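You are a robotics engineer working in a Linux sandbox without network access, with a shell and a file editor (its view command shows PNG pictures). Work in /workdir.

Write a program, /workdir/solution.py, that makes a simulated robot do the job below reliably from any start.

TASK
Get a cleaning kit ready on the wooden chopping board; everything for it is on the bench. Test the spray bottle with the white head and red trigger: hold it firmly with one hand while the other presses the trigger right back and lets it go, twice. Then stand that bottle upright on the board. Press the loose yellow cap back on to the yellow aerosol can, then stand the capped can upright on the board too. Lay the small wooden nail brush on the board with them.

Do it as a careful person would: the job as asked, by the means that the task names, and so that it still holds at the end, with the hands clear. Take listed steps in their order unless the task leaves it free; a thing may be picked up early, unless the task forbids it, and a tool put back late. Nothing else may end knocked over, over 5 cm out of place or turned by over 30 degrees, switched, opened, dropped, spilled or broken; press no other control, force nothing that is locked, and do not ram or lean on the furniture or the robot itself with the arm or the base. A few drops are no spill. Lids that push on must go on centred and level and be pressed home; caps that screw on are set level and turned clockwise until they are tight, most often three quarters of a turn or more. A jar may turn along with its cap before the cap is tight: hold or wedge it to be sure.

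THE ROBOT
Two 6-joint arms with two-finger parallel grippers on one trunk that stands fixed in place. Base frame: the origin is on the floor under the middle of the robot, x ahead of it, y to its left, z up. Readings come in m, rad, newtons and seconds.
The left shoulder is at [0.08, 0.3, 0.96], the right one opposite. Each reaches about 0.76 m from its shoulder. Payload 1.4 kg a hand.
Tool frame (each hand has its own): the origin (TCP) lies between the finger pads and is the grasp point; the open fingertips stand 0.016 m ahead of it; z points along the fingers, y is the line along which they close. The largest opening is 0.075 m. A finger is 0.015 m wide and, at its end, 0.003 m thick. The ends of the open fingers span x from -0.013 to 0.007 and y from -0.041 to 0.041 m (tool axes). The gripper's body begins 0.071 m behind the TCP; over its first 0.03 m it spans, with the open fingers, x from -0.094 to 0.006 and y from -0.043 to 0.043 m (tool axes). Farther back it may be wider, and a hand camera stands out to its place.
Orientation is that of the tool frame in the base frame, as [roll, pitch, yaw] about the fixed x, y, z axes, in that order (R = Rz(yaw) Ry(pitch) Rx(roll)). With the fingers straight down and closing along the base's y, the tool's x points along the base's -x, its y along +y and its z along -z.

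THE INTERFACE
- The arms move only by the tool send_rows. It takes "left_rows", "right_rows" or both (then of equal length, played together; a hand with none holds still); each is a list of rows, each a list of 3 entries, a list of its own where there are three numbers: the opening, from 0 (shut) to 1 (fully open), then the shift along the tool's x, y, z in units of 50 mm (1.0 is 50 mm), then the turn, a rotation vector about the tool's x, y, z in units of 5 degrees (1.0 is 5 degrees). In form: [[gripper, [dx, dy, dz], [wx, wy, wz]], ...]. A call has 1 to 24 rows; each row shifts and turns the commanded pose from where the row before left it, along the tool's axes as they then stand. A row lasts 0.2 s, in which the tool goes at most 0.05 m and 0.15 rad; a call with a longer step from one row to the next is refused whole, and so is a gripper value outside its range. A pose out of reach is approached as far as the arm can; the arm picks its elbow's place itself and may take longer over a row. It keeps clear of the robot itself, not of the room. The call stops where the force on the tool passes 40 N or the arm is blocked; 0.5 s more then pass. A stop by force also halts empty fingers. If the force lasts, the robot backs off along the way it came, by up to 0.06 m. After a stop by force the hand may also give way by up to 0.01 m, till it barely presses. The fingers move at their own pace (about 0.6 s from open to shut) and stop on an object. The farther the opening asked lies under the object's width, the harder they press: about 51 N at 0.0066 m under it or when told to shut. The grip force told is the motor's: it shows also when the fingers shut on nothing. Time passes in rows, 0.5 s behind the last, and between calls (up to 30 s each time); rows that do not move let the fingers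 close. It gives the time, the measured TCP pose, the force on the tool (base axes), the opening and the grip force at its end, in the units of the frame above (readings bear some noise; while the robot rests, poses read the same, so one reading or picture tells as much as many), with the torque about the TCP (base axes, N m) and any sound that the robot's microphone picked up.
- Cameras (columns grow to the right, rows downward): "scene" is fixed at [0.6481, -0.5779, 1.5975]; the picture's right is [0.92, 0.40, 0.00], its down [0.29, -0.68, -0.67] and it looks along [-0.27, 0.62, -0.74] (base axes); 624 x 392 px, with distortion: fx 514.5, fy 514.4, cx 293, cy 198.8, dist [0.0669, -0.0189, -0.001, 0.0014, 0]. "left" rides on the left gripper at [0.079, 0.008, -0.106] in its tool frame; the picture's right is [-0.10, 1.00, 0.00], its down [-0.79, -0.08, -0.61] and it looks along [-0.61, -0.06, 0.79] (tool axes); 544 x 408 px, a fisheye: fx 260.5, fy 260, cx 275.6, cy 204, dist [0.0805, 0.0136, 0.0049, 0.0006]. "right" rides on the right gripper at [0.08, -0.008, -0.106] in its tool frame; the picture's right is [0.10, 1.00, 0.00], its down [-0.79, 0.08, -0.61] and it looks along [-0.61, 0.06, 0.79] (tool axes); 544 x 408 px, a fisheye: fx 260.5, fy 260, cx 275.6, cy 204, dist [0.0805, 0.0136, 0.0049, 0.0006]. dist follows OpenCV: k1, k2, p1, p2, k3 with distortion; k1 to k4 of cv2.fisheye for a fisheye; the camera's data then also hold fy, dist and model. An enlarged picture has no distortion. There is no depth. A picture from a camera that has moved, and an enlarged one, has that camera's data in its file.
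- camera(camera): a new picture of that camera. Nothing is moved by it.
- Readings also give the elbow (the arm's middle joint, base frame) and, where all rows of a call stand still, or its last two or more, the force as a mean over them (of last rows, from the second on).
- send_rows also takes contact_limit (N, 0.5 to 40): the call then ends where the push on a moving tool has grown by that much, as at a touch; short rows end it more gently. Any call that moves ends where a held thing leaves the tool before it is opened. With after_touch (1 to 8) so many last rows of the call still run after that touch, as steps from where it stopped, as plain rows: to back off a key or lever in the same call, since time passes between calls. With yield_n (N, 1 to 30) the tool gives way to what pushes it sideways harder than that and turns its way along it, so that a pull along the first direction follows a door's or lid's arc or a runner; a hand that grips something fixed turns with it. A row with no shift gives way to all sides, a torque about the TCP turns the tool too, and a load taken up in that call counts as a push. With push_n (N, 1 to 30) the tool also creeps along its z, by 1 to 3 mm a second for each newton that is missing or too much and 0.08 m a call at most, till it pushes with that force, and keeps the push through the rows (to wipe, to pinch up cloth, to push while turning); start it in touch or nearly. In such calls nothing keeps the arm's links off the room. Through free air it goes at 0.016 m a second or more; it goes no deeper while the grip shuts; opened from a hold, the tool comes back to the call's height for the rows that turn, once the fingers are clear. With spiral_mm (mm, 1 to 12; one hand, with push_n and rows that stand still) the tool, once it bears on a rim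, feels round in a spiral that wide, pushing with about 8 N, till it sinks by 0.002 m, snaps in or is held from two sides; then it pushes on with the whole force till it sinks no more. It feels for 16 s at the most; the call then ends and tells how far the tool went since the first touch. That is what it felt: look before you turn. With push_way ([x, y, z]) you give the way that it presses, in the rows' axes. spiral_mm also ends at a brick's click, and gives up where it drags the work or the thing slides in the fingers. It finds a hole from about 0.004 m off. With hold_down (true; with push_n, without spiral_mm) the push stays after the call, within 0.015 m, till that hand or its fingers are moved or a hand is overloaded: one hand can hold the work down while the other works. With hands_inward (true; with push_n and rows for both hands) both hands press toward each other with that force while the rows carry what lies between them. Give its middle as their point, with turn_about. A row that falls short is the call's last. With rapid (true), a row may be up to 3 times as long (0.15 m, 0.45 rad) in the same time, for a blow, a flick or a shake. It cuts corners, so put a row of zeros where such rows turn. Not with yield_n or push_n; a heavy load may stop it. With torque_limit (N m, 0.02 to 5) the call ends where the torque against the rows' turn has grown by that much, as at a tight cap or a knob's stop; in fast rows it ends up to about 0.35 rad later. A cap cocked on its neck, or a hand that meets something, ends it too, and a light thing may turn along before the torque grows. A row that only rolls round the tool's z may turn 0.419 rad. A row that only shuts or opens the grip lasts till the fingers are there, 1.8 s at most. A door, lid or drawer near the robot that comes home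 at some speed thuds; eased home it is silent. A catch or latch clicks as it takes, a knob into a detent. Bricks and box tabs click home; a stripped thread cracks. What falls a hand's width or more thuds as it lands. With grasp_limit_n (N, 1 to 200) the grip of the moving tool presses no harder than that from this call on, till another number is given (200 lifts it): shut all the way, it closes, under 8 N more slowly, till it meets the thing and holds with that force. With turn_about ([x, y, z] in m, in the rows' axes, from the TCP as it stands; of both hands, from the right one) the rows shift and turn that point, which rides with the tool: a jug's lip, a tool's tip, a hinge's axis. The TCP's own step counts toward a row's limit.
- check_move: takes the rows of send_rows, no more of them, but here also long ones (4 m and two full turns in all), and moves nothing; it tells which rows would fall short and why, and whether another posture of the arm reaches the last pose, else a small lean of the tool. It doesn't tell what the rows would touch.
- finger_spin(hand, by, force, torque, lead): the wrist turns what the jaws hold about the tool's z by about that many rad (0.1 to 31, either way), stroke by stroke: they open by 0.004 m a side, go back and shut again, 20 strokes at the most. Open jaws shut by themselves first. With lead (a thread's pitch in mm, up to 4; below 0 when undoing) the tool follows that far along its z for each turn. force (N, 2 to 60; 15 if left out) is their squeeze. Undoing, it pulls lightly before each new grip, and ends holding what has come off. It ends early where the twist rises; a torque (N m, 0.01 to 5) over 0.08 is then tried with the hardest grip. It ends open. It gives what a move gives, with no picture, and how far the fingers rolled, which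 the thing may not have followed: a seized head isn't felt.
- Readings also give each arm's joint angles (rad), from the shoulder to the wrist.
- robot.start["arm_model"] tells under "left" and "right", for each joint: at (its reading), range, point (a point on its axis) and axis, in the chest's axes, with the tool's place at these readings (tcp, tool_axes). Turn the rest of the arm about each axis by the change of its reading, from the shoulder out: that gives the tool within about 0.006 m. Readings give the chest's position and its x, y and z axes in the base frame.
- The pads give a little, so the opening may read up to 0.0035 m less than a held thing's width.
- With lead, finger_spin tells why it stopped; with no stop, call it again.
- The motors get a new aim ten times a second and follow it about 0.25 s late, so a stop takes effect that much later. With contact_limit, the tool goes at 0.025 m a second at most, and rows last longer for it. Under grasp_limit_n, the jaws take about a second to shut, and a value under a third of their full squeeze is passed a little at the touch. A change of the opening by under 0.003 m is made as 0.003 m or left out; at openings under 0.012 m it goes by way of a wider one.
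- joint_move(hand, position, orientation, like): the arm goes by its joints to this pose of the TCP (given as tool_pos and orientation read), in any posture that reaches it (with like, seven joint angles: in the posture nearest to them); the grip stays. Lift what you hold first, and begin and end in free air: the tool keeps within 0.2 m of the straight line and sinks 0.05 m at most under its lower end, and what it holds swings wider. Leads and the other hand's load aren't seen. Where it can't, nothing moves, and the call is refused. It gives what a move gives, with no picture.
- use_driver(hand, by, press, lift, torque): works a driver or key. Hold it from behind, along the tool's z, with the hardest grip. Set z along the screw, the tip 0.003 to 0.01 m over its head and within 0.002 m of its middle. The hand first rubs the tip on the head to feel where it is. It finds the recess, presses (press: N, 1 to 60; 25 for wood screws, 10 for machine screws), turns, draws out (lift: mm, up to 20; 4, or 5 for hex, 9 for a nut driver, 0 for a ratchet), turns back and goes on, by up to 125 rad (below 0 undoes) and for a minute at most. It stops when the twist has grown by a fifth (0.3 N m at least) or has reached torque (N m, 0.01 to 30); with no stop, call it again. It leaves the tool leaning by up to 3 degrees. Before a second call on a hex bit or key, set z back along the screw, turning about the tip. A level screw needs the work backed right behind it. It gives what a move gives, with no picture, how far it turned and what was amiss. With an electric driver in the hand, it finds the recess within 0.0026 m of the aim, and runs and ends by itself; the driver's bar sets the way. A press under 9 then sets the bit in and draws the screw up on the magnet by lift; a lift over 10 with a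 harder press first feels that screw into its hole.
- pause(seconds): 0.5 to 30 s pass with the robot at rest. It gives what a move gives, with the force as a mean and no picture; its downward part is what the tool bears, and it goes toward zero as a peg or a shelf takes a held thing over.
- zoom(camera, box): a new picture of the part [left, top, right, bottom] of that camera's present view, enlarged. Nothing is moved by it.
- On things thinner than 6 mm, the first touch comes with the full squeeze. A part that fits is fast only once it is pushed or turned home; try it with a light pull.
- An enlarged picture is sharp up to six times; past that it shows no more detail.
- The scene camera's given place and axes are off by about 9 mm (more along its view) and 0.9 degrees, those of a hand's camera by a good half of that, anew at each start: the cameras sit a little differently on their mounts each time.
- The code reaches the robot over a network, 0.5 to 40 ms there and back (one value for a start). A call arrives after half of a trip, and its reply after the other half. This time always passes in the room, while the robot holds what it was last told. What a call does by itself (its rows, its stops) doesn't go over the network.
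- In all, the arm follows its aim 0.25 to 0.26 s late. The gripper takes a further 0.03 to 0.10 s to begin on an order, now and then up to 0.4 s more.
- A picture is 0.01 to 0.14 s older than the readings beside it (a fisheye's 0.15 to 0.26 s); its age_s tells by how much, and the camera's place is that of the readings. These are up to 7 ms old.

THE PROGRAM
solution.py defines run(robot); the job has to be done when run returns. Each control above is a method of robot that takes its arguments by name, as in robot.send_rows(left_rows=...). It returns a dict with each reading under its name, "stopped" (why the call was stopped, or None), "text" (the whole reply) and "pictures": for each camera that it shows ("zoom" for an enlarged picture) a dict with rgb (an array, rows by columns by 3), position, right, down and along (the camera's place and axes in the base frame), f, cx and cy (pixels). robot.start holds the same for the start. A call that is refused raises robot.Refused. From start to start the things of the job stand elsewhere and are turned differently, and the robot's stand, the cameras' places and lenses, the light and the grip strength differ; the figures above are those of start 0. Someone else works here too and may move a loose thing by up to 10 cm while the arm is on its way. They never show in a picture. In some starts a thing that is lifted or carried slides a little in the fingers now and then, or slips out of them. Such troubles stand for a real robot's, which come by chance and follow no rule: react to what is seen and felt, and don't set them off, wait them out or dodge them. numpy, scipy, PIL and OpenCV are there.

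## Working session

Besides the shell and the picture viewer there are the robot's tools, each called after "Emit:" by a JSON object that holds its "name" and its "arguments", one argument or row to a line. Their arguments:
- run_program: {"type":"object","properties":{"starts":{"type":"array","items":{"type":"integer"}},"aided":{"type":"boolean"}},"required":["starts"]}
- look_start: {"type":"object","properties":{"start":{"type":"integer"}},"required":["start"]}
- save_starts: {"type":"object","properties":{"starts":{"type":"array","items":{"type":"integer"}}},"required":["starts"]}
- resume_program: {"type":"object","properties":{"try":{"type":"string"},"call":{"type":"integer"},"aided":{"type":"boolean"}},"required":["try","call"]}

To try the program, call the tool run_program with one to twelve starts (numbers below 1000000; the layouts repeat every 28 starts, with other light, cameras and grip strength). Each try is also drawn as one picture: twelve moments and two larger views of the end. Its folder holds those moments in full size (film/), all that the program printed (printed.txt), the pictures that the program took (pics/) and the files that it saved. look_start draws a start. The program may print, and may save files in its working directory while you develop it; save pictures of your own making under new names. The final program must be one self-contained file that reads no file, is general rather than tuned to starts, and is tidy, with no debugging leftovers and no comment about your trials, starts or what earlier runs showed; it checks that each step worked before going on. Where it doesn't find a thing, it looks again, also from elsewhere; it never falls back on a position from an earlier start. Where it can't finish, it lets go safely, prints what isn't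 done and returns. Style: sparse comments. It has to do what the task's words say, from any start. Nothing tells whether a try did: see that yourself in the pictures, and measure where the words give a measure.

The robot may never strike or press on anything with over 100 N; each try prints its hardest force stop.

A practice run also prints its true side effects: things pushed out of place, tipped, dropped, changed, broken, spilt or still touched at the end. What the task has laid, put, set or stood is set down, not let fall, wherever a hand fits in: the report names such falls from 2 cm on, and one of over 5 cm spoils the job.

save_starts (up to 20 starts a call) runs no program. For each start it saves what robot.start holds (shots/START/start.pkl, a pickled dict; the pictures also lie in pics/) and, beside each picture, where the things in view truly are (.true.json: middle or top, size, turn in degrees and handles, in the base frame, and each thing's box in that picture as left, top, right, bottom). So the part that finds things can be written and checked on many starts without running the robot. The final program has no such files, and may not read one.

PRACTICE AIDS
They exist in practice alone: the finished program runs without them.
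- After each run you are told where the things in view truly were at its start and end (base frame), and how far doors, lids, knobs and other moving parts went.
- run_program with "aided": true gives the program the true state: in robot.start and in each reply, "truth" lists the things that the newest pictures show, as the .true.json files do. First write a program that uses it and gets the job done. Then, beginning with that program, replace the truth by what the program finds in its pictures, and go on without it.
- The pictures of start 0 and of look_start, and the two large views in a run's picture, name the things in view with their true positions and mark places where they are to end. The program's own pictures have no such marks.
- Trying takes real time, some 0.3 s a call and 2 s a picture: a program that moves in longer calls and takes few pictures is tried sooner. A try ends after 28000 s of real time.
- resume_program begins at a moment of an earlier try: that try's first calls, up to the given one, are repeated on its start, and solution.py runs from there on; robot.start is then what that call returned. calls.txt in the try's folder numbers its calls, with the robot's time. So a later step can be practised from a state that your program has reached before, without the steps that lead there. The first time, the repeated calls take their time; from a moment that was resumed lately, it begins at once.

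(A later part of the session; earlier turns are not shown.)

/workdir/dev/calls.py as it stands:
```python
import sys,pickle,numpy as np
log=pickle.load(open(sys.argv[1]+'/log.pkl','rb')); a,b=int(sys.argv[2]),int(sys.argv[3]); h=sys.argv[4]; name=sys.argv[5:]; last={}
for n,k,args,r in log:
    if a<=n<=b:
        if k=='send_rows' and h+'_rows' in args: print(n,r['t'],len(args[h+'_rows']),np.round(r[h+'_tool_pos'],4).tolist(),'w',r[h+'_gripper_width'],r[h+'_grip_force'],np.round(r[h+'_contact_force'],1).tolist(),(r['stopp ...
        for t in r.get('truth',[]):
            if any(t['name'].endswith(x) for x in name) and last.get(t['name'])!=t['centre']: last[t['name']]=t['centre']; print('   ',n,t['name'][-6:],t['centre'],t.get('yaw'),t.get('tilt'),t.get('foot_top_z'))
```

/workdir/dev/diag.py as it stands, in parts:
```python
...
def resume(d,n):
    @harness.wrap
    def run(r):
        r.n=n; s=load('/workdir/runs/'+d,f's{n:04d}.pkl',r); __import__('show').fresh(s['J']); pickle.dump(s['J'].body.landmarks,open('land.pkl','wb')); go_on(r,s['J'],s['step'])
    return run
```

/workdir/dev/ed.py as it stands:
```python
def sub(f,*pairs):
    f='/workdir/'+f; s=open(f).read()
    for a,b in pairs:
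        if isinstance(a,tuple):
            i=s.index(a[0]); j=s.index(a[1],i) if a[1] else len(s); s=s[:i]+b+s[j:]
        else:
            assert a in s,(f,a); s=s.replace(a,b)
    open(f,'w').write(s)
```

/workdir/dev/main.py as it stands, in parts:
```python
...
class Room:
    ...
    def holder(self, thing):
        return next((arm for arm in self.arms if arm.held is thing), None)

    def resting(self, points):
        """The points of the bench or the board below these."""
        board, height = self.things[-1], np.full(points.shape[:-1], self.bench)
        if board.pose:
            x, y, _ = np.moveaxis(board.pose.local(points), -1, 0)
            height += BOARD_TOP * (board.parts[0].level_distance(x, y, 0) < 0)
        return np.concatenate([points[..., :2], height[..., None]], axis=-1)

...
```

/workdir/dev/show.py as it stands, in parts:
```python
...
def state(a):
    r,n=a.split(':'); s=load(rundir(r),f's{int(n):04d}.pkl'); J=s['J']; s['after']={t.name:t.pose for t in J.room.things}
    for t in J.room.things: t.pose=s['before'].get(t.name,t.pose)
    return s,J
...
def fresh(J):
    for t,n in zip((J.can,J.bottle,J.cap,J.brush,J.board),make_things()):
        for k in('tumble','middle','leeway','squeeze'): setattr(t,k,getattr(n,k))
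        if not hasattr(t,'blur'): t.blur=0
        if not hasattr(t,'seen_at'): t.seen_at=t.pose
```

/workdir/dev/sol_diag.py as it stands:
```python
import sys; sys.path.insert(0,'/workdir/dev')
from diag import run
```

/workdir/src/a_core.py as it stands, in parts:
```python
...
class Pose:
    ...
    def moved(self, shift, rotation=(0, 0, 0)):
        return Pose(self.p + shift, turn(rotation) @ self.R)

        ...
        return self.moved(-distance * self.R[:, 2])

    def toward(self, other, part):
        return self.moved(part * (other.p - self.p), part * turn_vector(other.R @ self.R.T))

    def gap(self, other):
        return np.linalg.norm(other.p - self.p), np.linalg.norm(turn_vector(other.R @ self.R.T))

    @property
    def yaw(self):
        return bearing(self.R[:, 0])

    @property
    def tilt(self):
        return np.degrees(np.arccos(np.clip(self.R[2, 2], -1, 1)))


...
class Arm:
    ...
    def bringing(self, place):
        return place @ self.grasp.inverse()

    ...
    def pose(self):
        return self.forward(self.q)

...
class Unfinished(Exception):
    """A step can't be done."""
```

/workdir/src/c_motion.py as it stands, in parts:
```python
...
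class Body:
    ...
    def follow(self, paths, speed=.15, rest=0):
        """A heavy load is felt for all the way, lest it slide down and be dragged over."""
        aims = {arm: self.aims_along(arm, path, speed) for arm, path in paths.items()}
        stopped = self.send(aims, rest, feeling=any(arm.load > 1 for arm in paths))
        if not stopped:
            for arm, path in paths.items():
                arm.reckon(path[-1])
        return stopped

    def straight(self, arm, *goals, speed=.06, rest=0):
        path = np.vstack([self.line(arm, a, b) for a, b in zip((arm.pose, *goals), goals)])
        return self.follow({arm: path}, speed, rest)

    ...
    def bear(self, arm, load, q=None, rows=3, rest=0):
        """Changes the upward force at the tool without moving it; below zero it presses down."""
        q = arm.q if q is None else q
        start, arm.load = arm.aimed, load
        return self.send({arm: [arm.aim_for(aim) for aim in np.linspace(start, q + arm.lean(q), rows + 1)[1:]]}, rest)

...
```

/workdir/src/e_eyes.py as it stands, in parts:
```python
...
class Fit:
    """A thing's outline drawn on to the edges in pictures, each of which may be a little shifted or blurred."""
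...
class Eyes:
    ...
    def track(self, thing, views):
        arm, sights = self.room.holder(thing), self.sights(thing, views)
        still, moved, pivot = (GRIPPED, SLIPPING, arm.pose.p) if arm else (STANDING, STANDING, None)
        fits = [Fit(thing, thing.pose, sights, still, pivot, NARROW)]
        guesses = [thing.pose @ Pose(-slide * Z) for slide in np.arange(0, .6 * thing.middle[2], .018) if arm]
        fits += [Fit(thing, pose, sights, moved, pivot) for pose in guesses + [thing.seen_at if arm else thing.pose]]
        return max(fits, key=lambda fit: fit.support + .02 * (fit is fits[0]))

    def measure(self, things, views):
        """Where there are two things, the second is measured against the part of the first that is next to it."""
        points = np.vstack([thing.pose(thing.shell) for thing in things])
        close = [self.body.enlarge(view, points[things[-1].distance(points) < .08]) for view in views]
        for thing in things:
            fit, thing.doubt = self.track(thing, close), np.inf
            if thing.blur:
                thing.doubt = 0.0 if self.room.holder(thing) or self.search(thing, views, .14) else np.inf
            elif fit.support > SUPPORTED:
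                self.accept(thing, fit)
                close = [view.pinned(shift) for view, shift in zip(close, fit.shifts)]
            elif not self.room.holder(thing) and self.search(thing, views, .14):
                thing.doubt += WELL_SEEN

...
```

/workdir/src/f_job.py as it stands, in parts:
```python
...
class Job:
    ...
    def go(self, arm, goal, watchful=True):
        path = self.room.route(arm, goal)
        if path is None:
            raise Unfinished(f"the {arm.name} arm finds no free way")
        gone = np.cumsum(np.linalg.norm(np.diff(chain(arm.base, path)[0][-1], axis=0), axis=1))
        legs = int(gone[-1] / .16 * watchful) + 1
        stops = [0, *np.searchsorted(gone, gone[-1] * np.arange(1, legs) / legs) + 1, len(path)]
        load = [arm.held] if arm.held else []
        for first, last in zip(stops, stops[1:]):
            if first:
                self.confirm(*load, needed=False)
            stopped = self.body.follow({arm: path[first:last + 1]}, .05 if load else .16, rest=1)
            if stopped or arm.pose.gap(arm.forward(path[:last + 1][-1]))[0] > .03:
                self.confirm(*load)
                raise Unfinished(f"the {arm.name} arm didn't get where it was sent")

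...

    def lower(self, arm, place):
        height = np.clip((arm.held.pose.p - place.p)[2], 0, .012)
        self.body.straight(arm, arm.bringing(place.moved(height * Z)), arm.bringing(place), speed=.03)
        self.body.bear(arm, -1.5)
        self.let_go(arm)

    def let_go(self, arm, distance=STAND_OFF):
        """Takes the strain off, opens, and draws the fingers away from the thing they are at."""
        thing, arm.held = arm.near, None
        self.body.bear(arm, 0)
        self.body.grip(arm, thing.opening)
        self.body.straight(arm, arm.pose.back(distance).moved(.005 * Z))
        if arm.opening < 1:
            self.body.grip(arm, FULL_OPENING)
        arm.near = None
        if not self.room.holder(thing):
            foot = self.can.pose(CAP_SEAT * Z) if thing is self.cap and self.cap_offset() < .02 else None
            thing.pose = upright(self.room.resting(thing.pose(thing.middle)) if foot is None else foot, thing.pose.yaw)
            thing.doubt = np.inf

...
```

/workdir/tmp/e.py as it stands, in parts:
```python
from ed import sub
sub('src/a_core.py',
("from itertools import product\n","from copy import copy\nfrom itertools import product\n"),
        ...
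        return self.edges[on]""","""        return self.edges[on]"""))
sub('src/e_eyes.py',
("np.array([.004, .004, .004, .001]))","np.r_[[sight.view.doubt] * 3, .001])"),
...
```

```bash
cd /workdir && cat > tmp/e1.py <<'E'
import sys; sys.path.insert(0,'dev')
from ed import sub
sub('src/e_eyes.py',
(("        guesses = [thing.pose @ Pose(-slide * Z)","\n    def measure"),
"""        drop = min((thing.pose.p - self.room.resting(thing.pose.p))[2] + .012, .6 * thing.middle[2])
        guesses = [thing.pose @ Pose(-slide * Z) for slide in np.arange(.018, drop, .018)] + [thing.seen_at] if arm else []
        fits += [Fit(thing, pose, sights, moved, pivot) for pose in [thing.pose] + guesses]
        return max(fits, key=lambda fit: fit.support + .02 * (fit is fits[0]) - .12 * (fit.pose.gap(thing.pose)[0] > .02))
"""))
sub('src/f_job.py',
(("    def lower(self","\n    def let_go"),
'''    def lower(self, arm, place):
        """Lets go only when the load rests: the hand must not sink any farther as it leans on it."""
        for _ in range(4):
            height = np.clip((arm.held.pose.p - place.p)[2], 0, .012)
            self.body.straight(arm, arm.bringing(place.moved(height * Z)), arm.bringing(place), speed=.03)
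            q, level = arm.q, arm.pose.p[2]
            self.body.bear(arm, -1.5)
            sunk = level - arm.pose.p[2]
            if sunk < .008:
                self.let_go(arm)
                return
            self.body.bear(arm, arm.held.weight, q)
            place = place.moved(-sunk * Z)
        raise Unfinished(f"the {arm.held.name} finds nothing to rest on")
'''),
("""        legs = int(gone[-1] / .16 * watchful) + 1
""","""        load, stride, speed = ([arm.held], .09, .05) if arm.held else ([], .16, .16)
        legs = int(gone[-1] / stride * watchful) + 1
"""),
("        load = [arm.held] if arm.held else []\n",""),
(".05 if load else .16, rest=1)","speed, rest=1)"))
E
python3 tmp/e1.py && dev/py -c "import main" && cat > tmp/t1.py <<'E'
from show import *
for a in sys.argv[1:]:
    s,J=state(a); fresh(J)
    t=next(x for x in (J.can,J.bottle) if J.room.holder(x)); arm=J.room.holder(t); t.seen_at=t.pose
    f=J.eyes.track(t,s['close']); print(a,f"[{f.support:.2f} n{f.lines} dz{1e3*(f.pose.p-t.pose.p)[2]:.0f}")
E
dev/py tmp/t1.py 029_start124:294 029_start124:282 029_start124:271 029_start123:254 029_start123:290 029_start127:51 022_start109:54
grep -h -E "(CAN|BOTTLE|BRUSH|CAP)\*? s" runs/02[3689]_*/out.txt | python3 -c "
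import sys,re,collections,numpy as np
D=collections.defaultdict(list)
for l in sys.stdin:
    w=l.split()[1]
    if 'recover' in w: continue
    for m in re.finditer(r'\| ([A-Z ]+\*?) s(\S+) n(\d+) d(\S+) m(\d+) e\[(\S+) (\S+) (\S+)\]',l):
        D[(m[1],w.split('<')[0].strip(':'))].append((float(m[2]),int(m[3]),float(m[4]),int(m[5]),np.linalg.norm([float(m[i]) for i in(6,7,8)])))
for k,v in sorted(D.items()):
    v=np.array(v); print(k,len(v),'s',np.sort(v[:,0])[:5],'n',np.sort(v[:,1])[:3],'d',np.sort(v[:,2])[-3:],'e',np.sort(v[:,4])[-4:].round())
"
```

```text
029_start124:294 [0.54 n87 dz-2
029_start124:282 [0.58 n107 dz-0
029_start124:271 [0.60 n122 dz0
029_start123:254 [0.66 n212 dz-32
029_start123:290 [0.81 n200 dz-38
029_start127:51 [0.55 n288 dz-29
022_start109:54 [0.63 n214 dz-49
('CAN', 'seat_cap') 115 s [0.44 0.46 0.47 0.47 0.47] n [137. 140. 140.] d [2.4 2.4 2.4] e [8. 8. 8. 9.]
('CAN', 'set_down') 53 s [0.61 0.65 0.66 0.66 0.66] n [191. 203. 289.] d [2.1 2.1 2.1] e [5. 6. 6. 7.]
('CAN', 'take') 115 s [0.04 0.38 0.41 0.48 0.49] n [91. 92. 94.] d [2.1 2.1 inf] e [ 7.  7.  7. 59.]
('CAN*', 'go') 104 s [0.58 0.58 0.59 0.6  0.6 ] n [107. 122. 144.] d [2.5 2.6 2.7] e [6. 7. 7. 7.]
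('CAN*', 'set_down') 54 s [0.58 0.59 0.6  0.61 0.61] n [ 74.  91. 104.] d [2.7 2.7 2.8] e [ 5.  7.  8. 45.]
('CAN*', 'take') 57 s [0.46 0.56 0.58 0.61 0.62] n [201. 202. 202.] d [2.4 2.4 2.6] e [5. 6. 6. 6.]
('CAP', 'seat_cap') 27 s [0.88 0.88 0.88 0.88 0.89] n [120. 120. 120.] d [0.7 0.8 0.8] e [5. 6. 6. 9.]
('CAP', 'take') 54 s [0.76 0.77 0.77 0.77 0.78] n [49. 49. 50.] d [2.4 2.5 2.6] e [4. 5. 5. 6.]
('CAP*', 'go') 37 s [0.71 0.76 0.76 0.78 0.8 ] n [71. 75. 75.] d [2.1 2.1 2.2] e [4. 5. 7. 8.]
('CAP*', 'seat_cap') 88 s [0.7  0.82 0.84 0.85 0.85] n [65. 74. 74.] d [1.1 1.1 1.1] e [8. 9. 9. 9.]
('CAP*', 'take') 27 s [0.86 0.86 0.86 0.86 0.86] n [66. 67. 67.] d [2.1 2.1 2.1] e [3. 4. 4. 6.]
('NAIL BRUSH', 'set_down') 25 s [0.59 0.63 0.65 0.66 0.68] n [90. 92. 94.] d [2.1 2.1 2.2] e [4. 4. 4. 5.]
('NAIL BRUSH', 'take') 64 s [0.01 0.09 0.24 0.24 0.25] n [31. 33. 40.] d [6.3 9.1 inf] e [ 14.  14.  51. 123.]
('NAIL BRUSH*', 'go') 11 s [0.65 0.71 0.72 0.73 0.74] n [34. 37. 45.] d [2.6 2.6 2.6] e [3. 3. 3. 4.]
('NAIL BRUSH*', 'set_down') 25 s [0.48 0.55 0.59 0.61 0.61] n [38. 38. 42.] d [2.7 2.7 2.8] e [3. 3. 4. 4.]
('NAIL BRUSH*', 'take') 27 s [0.5  0.6  0.63 0.66 0.68] n [43. 46. 47.] d [2.8 2.8 3. ] e [4. 4. 5. 5.]
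('SPRAY BOTTLE', 'set_down') 27 s [0.54 0.54 0.58 0.58 0.58] n [557. 559. 559.] d [1.6 1.6 1.6] e [4. 5. 6. 6.]
('SPRAY BOTTLE', 'take') 62 s [0.49 0.52 0.53 0.6  0.6 ] n [183. 188. 190.] d [1.8 1.8 1.8] e [6. 6. 7. 7.]
('SPRAY BOTTLE*', 'go') 28 s [0.57 0.58 0.58 0.59 0.59] n [381. 382. 392.] d [1.9 1.9 1.9] e [5. 6. 6. 6.]
('SPRAY BOTTLE*', 'set_down') 27 s [0.52 0.55 0.56 0.56 0.56] n [405. 420. 421.] d [1.8 1.8 1.8] e [5. 5. 7. 7.]
('SPRAY BOTTLE*', 'take') 28 s [0.09 0.58 0.59 0.6  0.6 ] n [398. 401. 407.] d [ 2.  2. inf] e [ 5.  5.  6. 42.]
('SPRAY BOTTLE*', 'test_bottle') 54 s [0.52 0.52 0.56 0.56 0.57] n [198. 198. 198.] d [2.4 2.4 2.4] e [6. 6. 7. 8.]
```

```bash
cd /workdir && cat > tmp/e1.py <<'E'
import sys; sys.path.insert(0,'dev')
from ed import sub
sub('src/f_job.py',
("""        load, stride, speed = ([arm.held], .09, .05) if arm.held else ([], .16, .16)
        legs = int(gone[-1] / stride * watchful) + 1
""","""        load, speed = ([arm.held], .05) if arm.held else ([], .16)
        legs = int(gone[-1] / (.09 if arm.laden else .16) * watchful) + 1
"""))
sub('src/c_motion.py',("arm.load > 1 for","arm.laden for"))
sub('src/a_core.py',("""    @property
    def rise""","""    @property
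    def laden(self):
        return self.load > 1

    @property
    def rise"""))
E
python3 tmp/e1.py && dev/py -c "import main" && cat > solution.py <<'E'
import sys; sys.path.insert(0,'/workdir/dev')
import diag
run=diag.resume('029_start124',294)
E
```

```text
(no output)
```

Emit:
{"name": "resume_program", "arguments": {
  "try": "029_start124",
  "call": 294,
  "aided": true
}}

```text
start 124: the program ran to its end; ended at 362 s after 98 calls; force stops 0; side effects: none; picture: runs/030_start124/film.png
truly, at the start (base frame, m): citrus spray bottle middle [0.544, -0.08, 0.95], turned 2.0 degrees; citrus spray trigger middle [0.528, -0.081, 1.048], turned to -0.0 degrees (shut 0.0, open 19.0); board top [0.478, 0.163, 0.872], turned -115.0 degrees; wood polish can middle [0.416, -0.066, 0.96], turned 86.0 degrees; nail brush middle [0.552, 0.389, 0.867], turned 157.0 degrees; can cap middle [0.46, -0.163, 0.87], turned -88.0 degrees; wooden board middle [0.478, 0.163, 0.861], turned -115.0 degrees; wooden spoon middle [0.542, -0.48, 0.858], turned -88.0 degrees; bench left drawer middle [0.563, 0.396, 0.725], slid to 0.0 (shut 0.0, open 0.32); wood polish button middle [0.416, -0.066, 1.078], slid to -0.0 (shut 0.0, open 0.003); bench right drawer middle [0.596, -0.503, 0.725], slid to 0.0 (shut 0.0, open 0.32); spray head middle [0.555, -0.08, 0.98], turned 2.0 degrees; lot card middle [0.731, -0.308, 0.85], turned -99.0 degrees; bench middle drawer middle [0.58, -0.054, 0.725], slid to 0.0 (shut 0.0, open 0.32); dinner plate middle [0.744, 0.278, 0.863], turned -88.0 degrees
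truly, at the end (base frame, m): citrus spray bottle middle [0.426, 0.137, 0.972], turned 71.0 degrees; citrus spray trigger middle [0.421, 0.122, 1.07], turned to -0.0 degrees (shut 0.0, open 19.0); board top [0.478, 0.163, 0.872], turned -115.0 degrees; wood polish can middle [0.481, 0.072, 0.982], turned 121.0 degrees; nail brush middle [0.525, 0.236, 0.889], turned 148.0 degrees; spray head middle [0.43, 0.148, 1.002], turned 71.0 degrees; can cap middle [0.481, 0.072, 1.096], turned -28.0 degrees; wooden board middle [0.478, 0.163, 0.861], turned -115.0 degrees; wooden spoon middle [0.542, -0.48, 0.858], turned -88.0 degrees; bench left drawer middle [0.563, 0.396, 0.725], slid to 0.0 (shut 0.0, open 0.32)
truly, parts that move: citrus spray trigger turns from 0 (shut) to 19 (open) degrees: -0 at the start, -0 to 19 on the way, -0 at the end; bench left drawer slides from 0 (shut) to 320 (open) mm: 0 at the start, 0 to 0 on the way, 0 at the end; wood polish button slides from 0 (shut) to 3 (open) mm: -0 at the start, -0 to -0 on the way, -0 at the end; bench right drawer slides from 0 (shut) to 320 (open) mm: 0 at the start, 0 to 0 on the way, 0 at the end; bench middle drawer slides from 0 (shut) to 320 (open) mm: 0 at the start, 0 to 0 on the way, 0 at the end
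 the hands clear 386 357.2
  392 check_kit: | BOARD s0.91 n285 d1.9 m1 e[-0 -1 0] y0  (can 0.57/262 tle 0.43/564 ush 0.69/78)
DONE 392 361.6
real 150
```

```bash
cd /workdir && dev/py dev/calls.py runs/030_start124 295 312 right "polish can"; head -12 runs/030_start124/out.txt | cut -c1-170
```

```text
295 277.3 2 [0.4849, 0.0718, 1.0586] w 0.0547 53.7 [-3.9, -3.2, -6.3] 
    295 sh can [0.482, 0.067, 1.013] 111.0 1 [0.903, 1.123]
296 278.2 2 [0.4849, 0.0736, 1.0695] w 0.0547 53.2 [-4.3, -3.1, -7.5] 
    296 sh can [0.482, 0.069, 1.024] 111.0 2 [0.914, 1.135]
297 278.9 1 [0.4845, 0.0738, 1.0708] w 0.0547 53.3 [-4.8, -3.3, -6.2] 
    297 sh can [0.481, 0.069, 1.025] 111.0 2 [0.915, 1.136]
298 280.1 3 [0.4778, 0.0641, 1.036] w 0.0547 53.0 [-6.0, -3.4, -3.5] 
    298 sh can [0.469, 0.058, 0.992] 111.0 7 [0.879, 1.106]
299 281.2 3 [0.4864, 0.0728, 1.0575] w 0.0547 53.1 [-2.2, -1.6, -6.8] 
    299 sh can [0.481, 0.068, 1.011] 111.0 3 [0.9, 1.122]
300 282.2 2 [0.4853, 0.0726, 1.0465] w 0.0547 52.9 [8.3, 6.2, -2.1] 
    300 sh can [0.481, 0.068, 1.0] 111.0 2 [0.89, 1.111]
301 283.1 2 [0.4848, 0.0719, 1.0367] w 0.0547 53.1 [4.0, 2.0, -2.4] 
    301 sh can [0.481, 0.068, 0.991] 111.0 2 [0.881, 1.102]
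302 283.9 1 [0.4849, 0.0721, 1.0351] w 0.0547 53.3 [4.4, 3.3, -1.8] 
    302 sh can [0.481, 0.068, 0.989] 111.0 2 [0.879, 1.1]
303 285.0 3 [0.4816, 0.0694, 1.0269] w 0.0547 52.9 [3.2, 1.2, 2.4] 
    303 sh can [0.477, 0.065, 0.983] 111.0 3 [0.872, 1.094]
304 286.3 3 [0.4836, 0.0712, 1.0324] w 0.0547 53.1 [0.2, -0.6, -2.2] 
    304 sh can [0.479, 0.066, 0.987] 111.0 2 [0.876, 1.097]
305 287.2 2 [0.4863, 0.0725, 1.0349] w 0.0551 52.6 [5.2, 4.2, 0.1] 
    305 sh can [0.482, 0.069, 0.983] 111.0 1 [0.873, 1.094]
306 288.0 1 [0.4863, 0.0726, 1.0345] w 0.0547 53.2 [2.6, 3.0, -1.0] 
    306 sh can [0.482, 0.069, 0.982] 111.0 2 [0.872, 1.093]
307 289.1 3 [0.4866, 0.072, 1.0324] w 0.0547 53.2 [-1.7, -0.7, 1.0] 
308 290.3 3 [0.4868, 0.0719, 1.0329] w 0.0547 52.9 [2.7, 1.5, 1.3] 
    308 sh can [0.483, 0.069, 0.982] 110.0 1 [0.872, 1.093]
309 292.7 4 [0.4864, 0.0723, 1.0328] w 0.0749 0.0 [-0.7, -0.3, 0.9] 
    309 sh can [0.485, 0.068, 0.982] 110.0 1 [0.872, 1.092]
310 295.0 8 [0.4575, 0.0065, 1.0623] w 0.0749 0.0 [6.9, 4.4, 2.1] 
    310 sh can [0.485, 0.067, 0.982] 110.0 0 [0.872, 1.091]
312 298.0 4 [0.4447, 0.0126, 1.0502] w 0.0749 0.0 [3.9, 1.5, 0.5] 
== stand the can on the board 294 0
  315 take<put_on_board: | CAN s0.83 n186 d1.7 m2 e[2 1 -1]  (tle 0.57/393 ush 0.33/24 ard 0.65/58)
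  318 take<put_on_board: | CAN s0.69 n120 d1.6 m1 e[1 2 -0]  (tle 0.72/102 ush 0.22/7 ard 0.11/4)
  325 take<put_on_board: | CAN* s0.65 n89 d1.8 m4 e[2 -0 -0] tilt 2/1  (tle 0.57/328 ush 0.33/11 ard 0.71/50)
  329 put_on_board: | BOARD s0.91 n166 d2.3 m1 e[-0 -1 1] y0  (tle 0.60/349 ush 0.60/80)
  336 set_down<put_on_board: | CAN* s0.54 n80 d1.9 m1 e[3 -0 0] tilt 0/1  (tle 0.62/246 ush 0.58/70 ard 0.60/167)
  346 set_down<put_on_board: | CAN s0.81 n185 d1.8 m3 e[3 1 -1]  (tle 0.51/487 ush 0.64/70 ard 0.60/179)
== lay the nail brush on the board 346 323.7
  350 go<take<put_on_board:  (can 0.61/268 tle 0.48/538 ush 0.45/81 ard 0.66/276)
  355 take<put_on_board: | NAIL BRUSH s0.66 n87 d2.3 m2 e[1 -3 -1] y-0  (can 0.64/364 tle 0.51/330 ard 0.70/216)
  359 take<put_on_board: | NAIL BRUSH s0.59 n57 d2.2 m1 e[2 -3 -0] y0  (can 0.58/65 tle 0.00/0 ard 0.77/75)
  366 take<put_on_board: | NAIL BRUSH* s0.51 n24 d3.3 m1 e[1 -3 0] y-0 tilt 1/1  (can 0.62/326 tle 0.52/288 ard 0.75/210)
```

```bash
cd /workdir && cp dev/sol_diag.py solution.py && awk 'length>124' src/*.py | wc -l
```

```text
0
```

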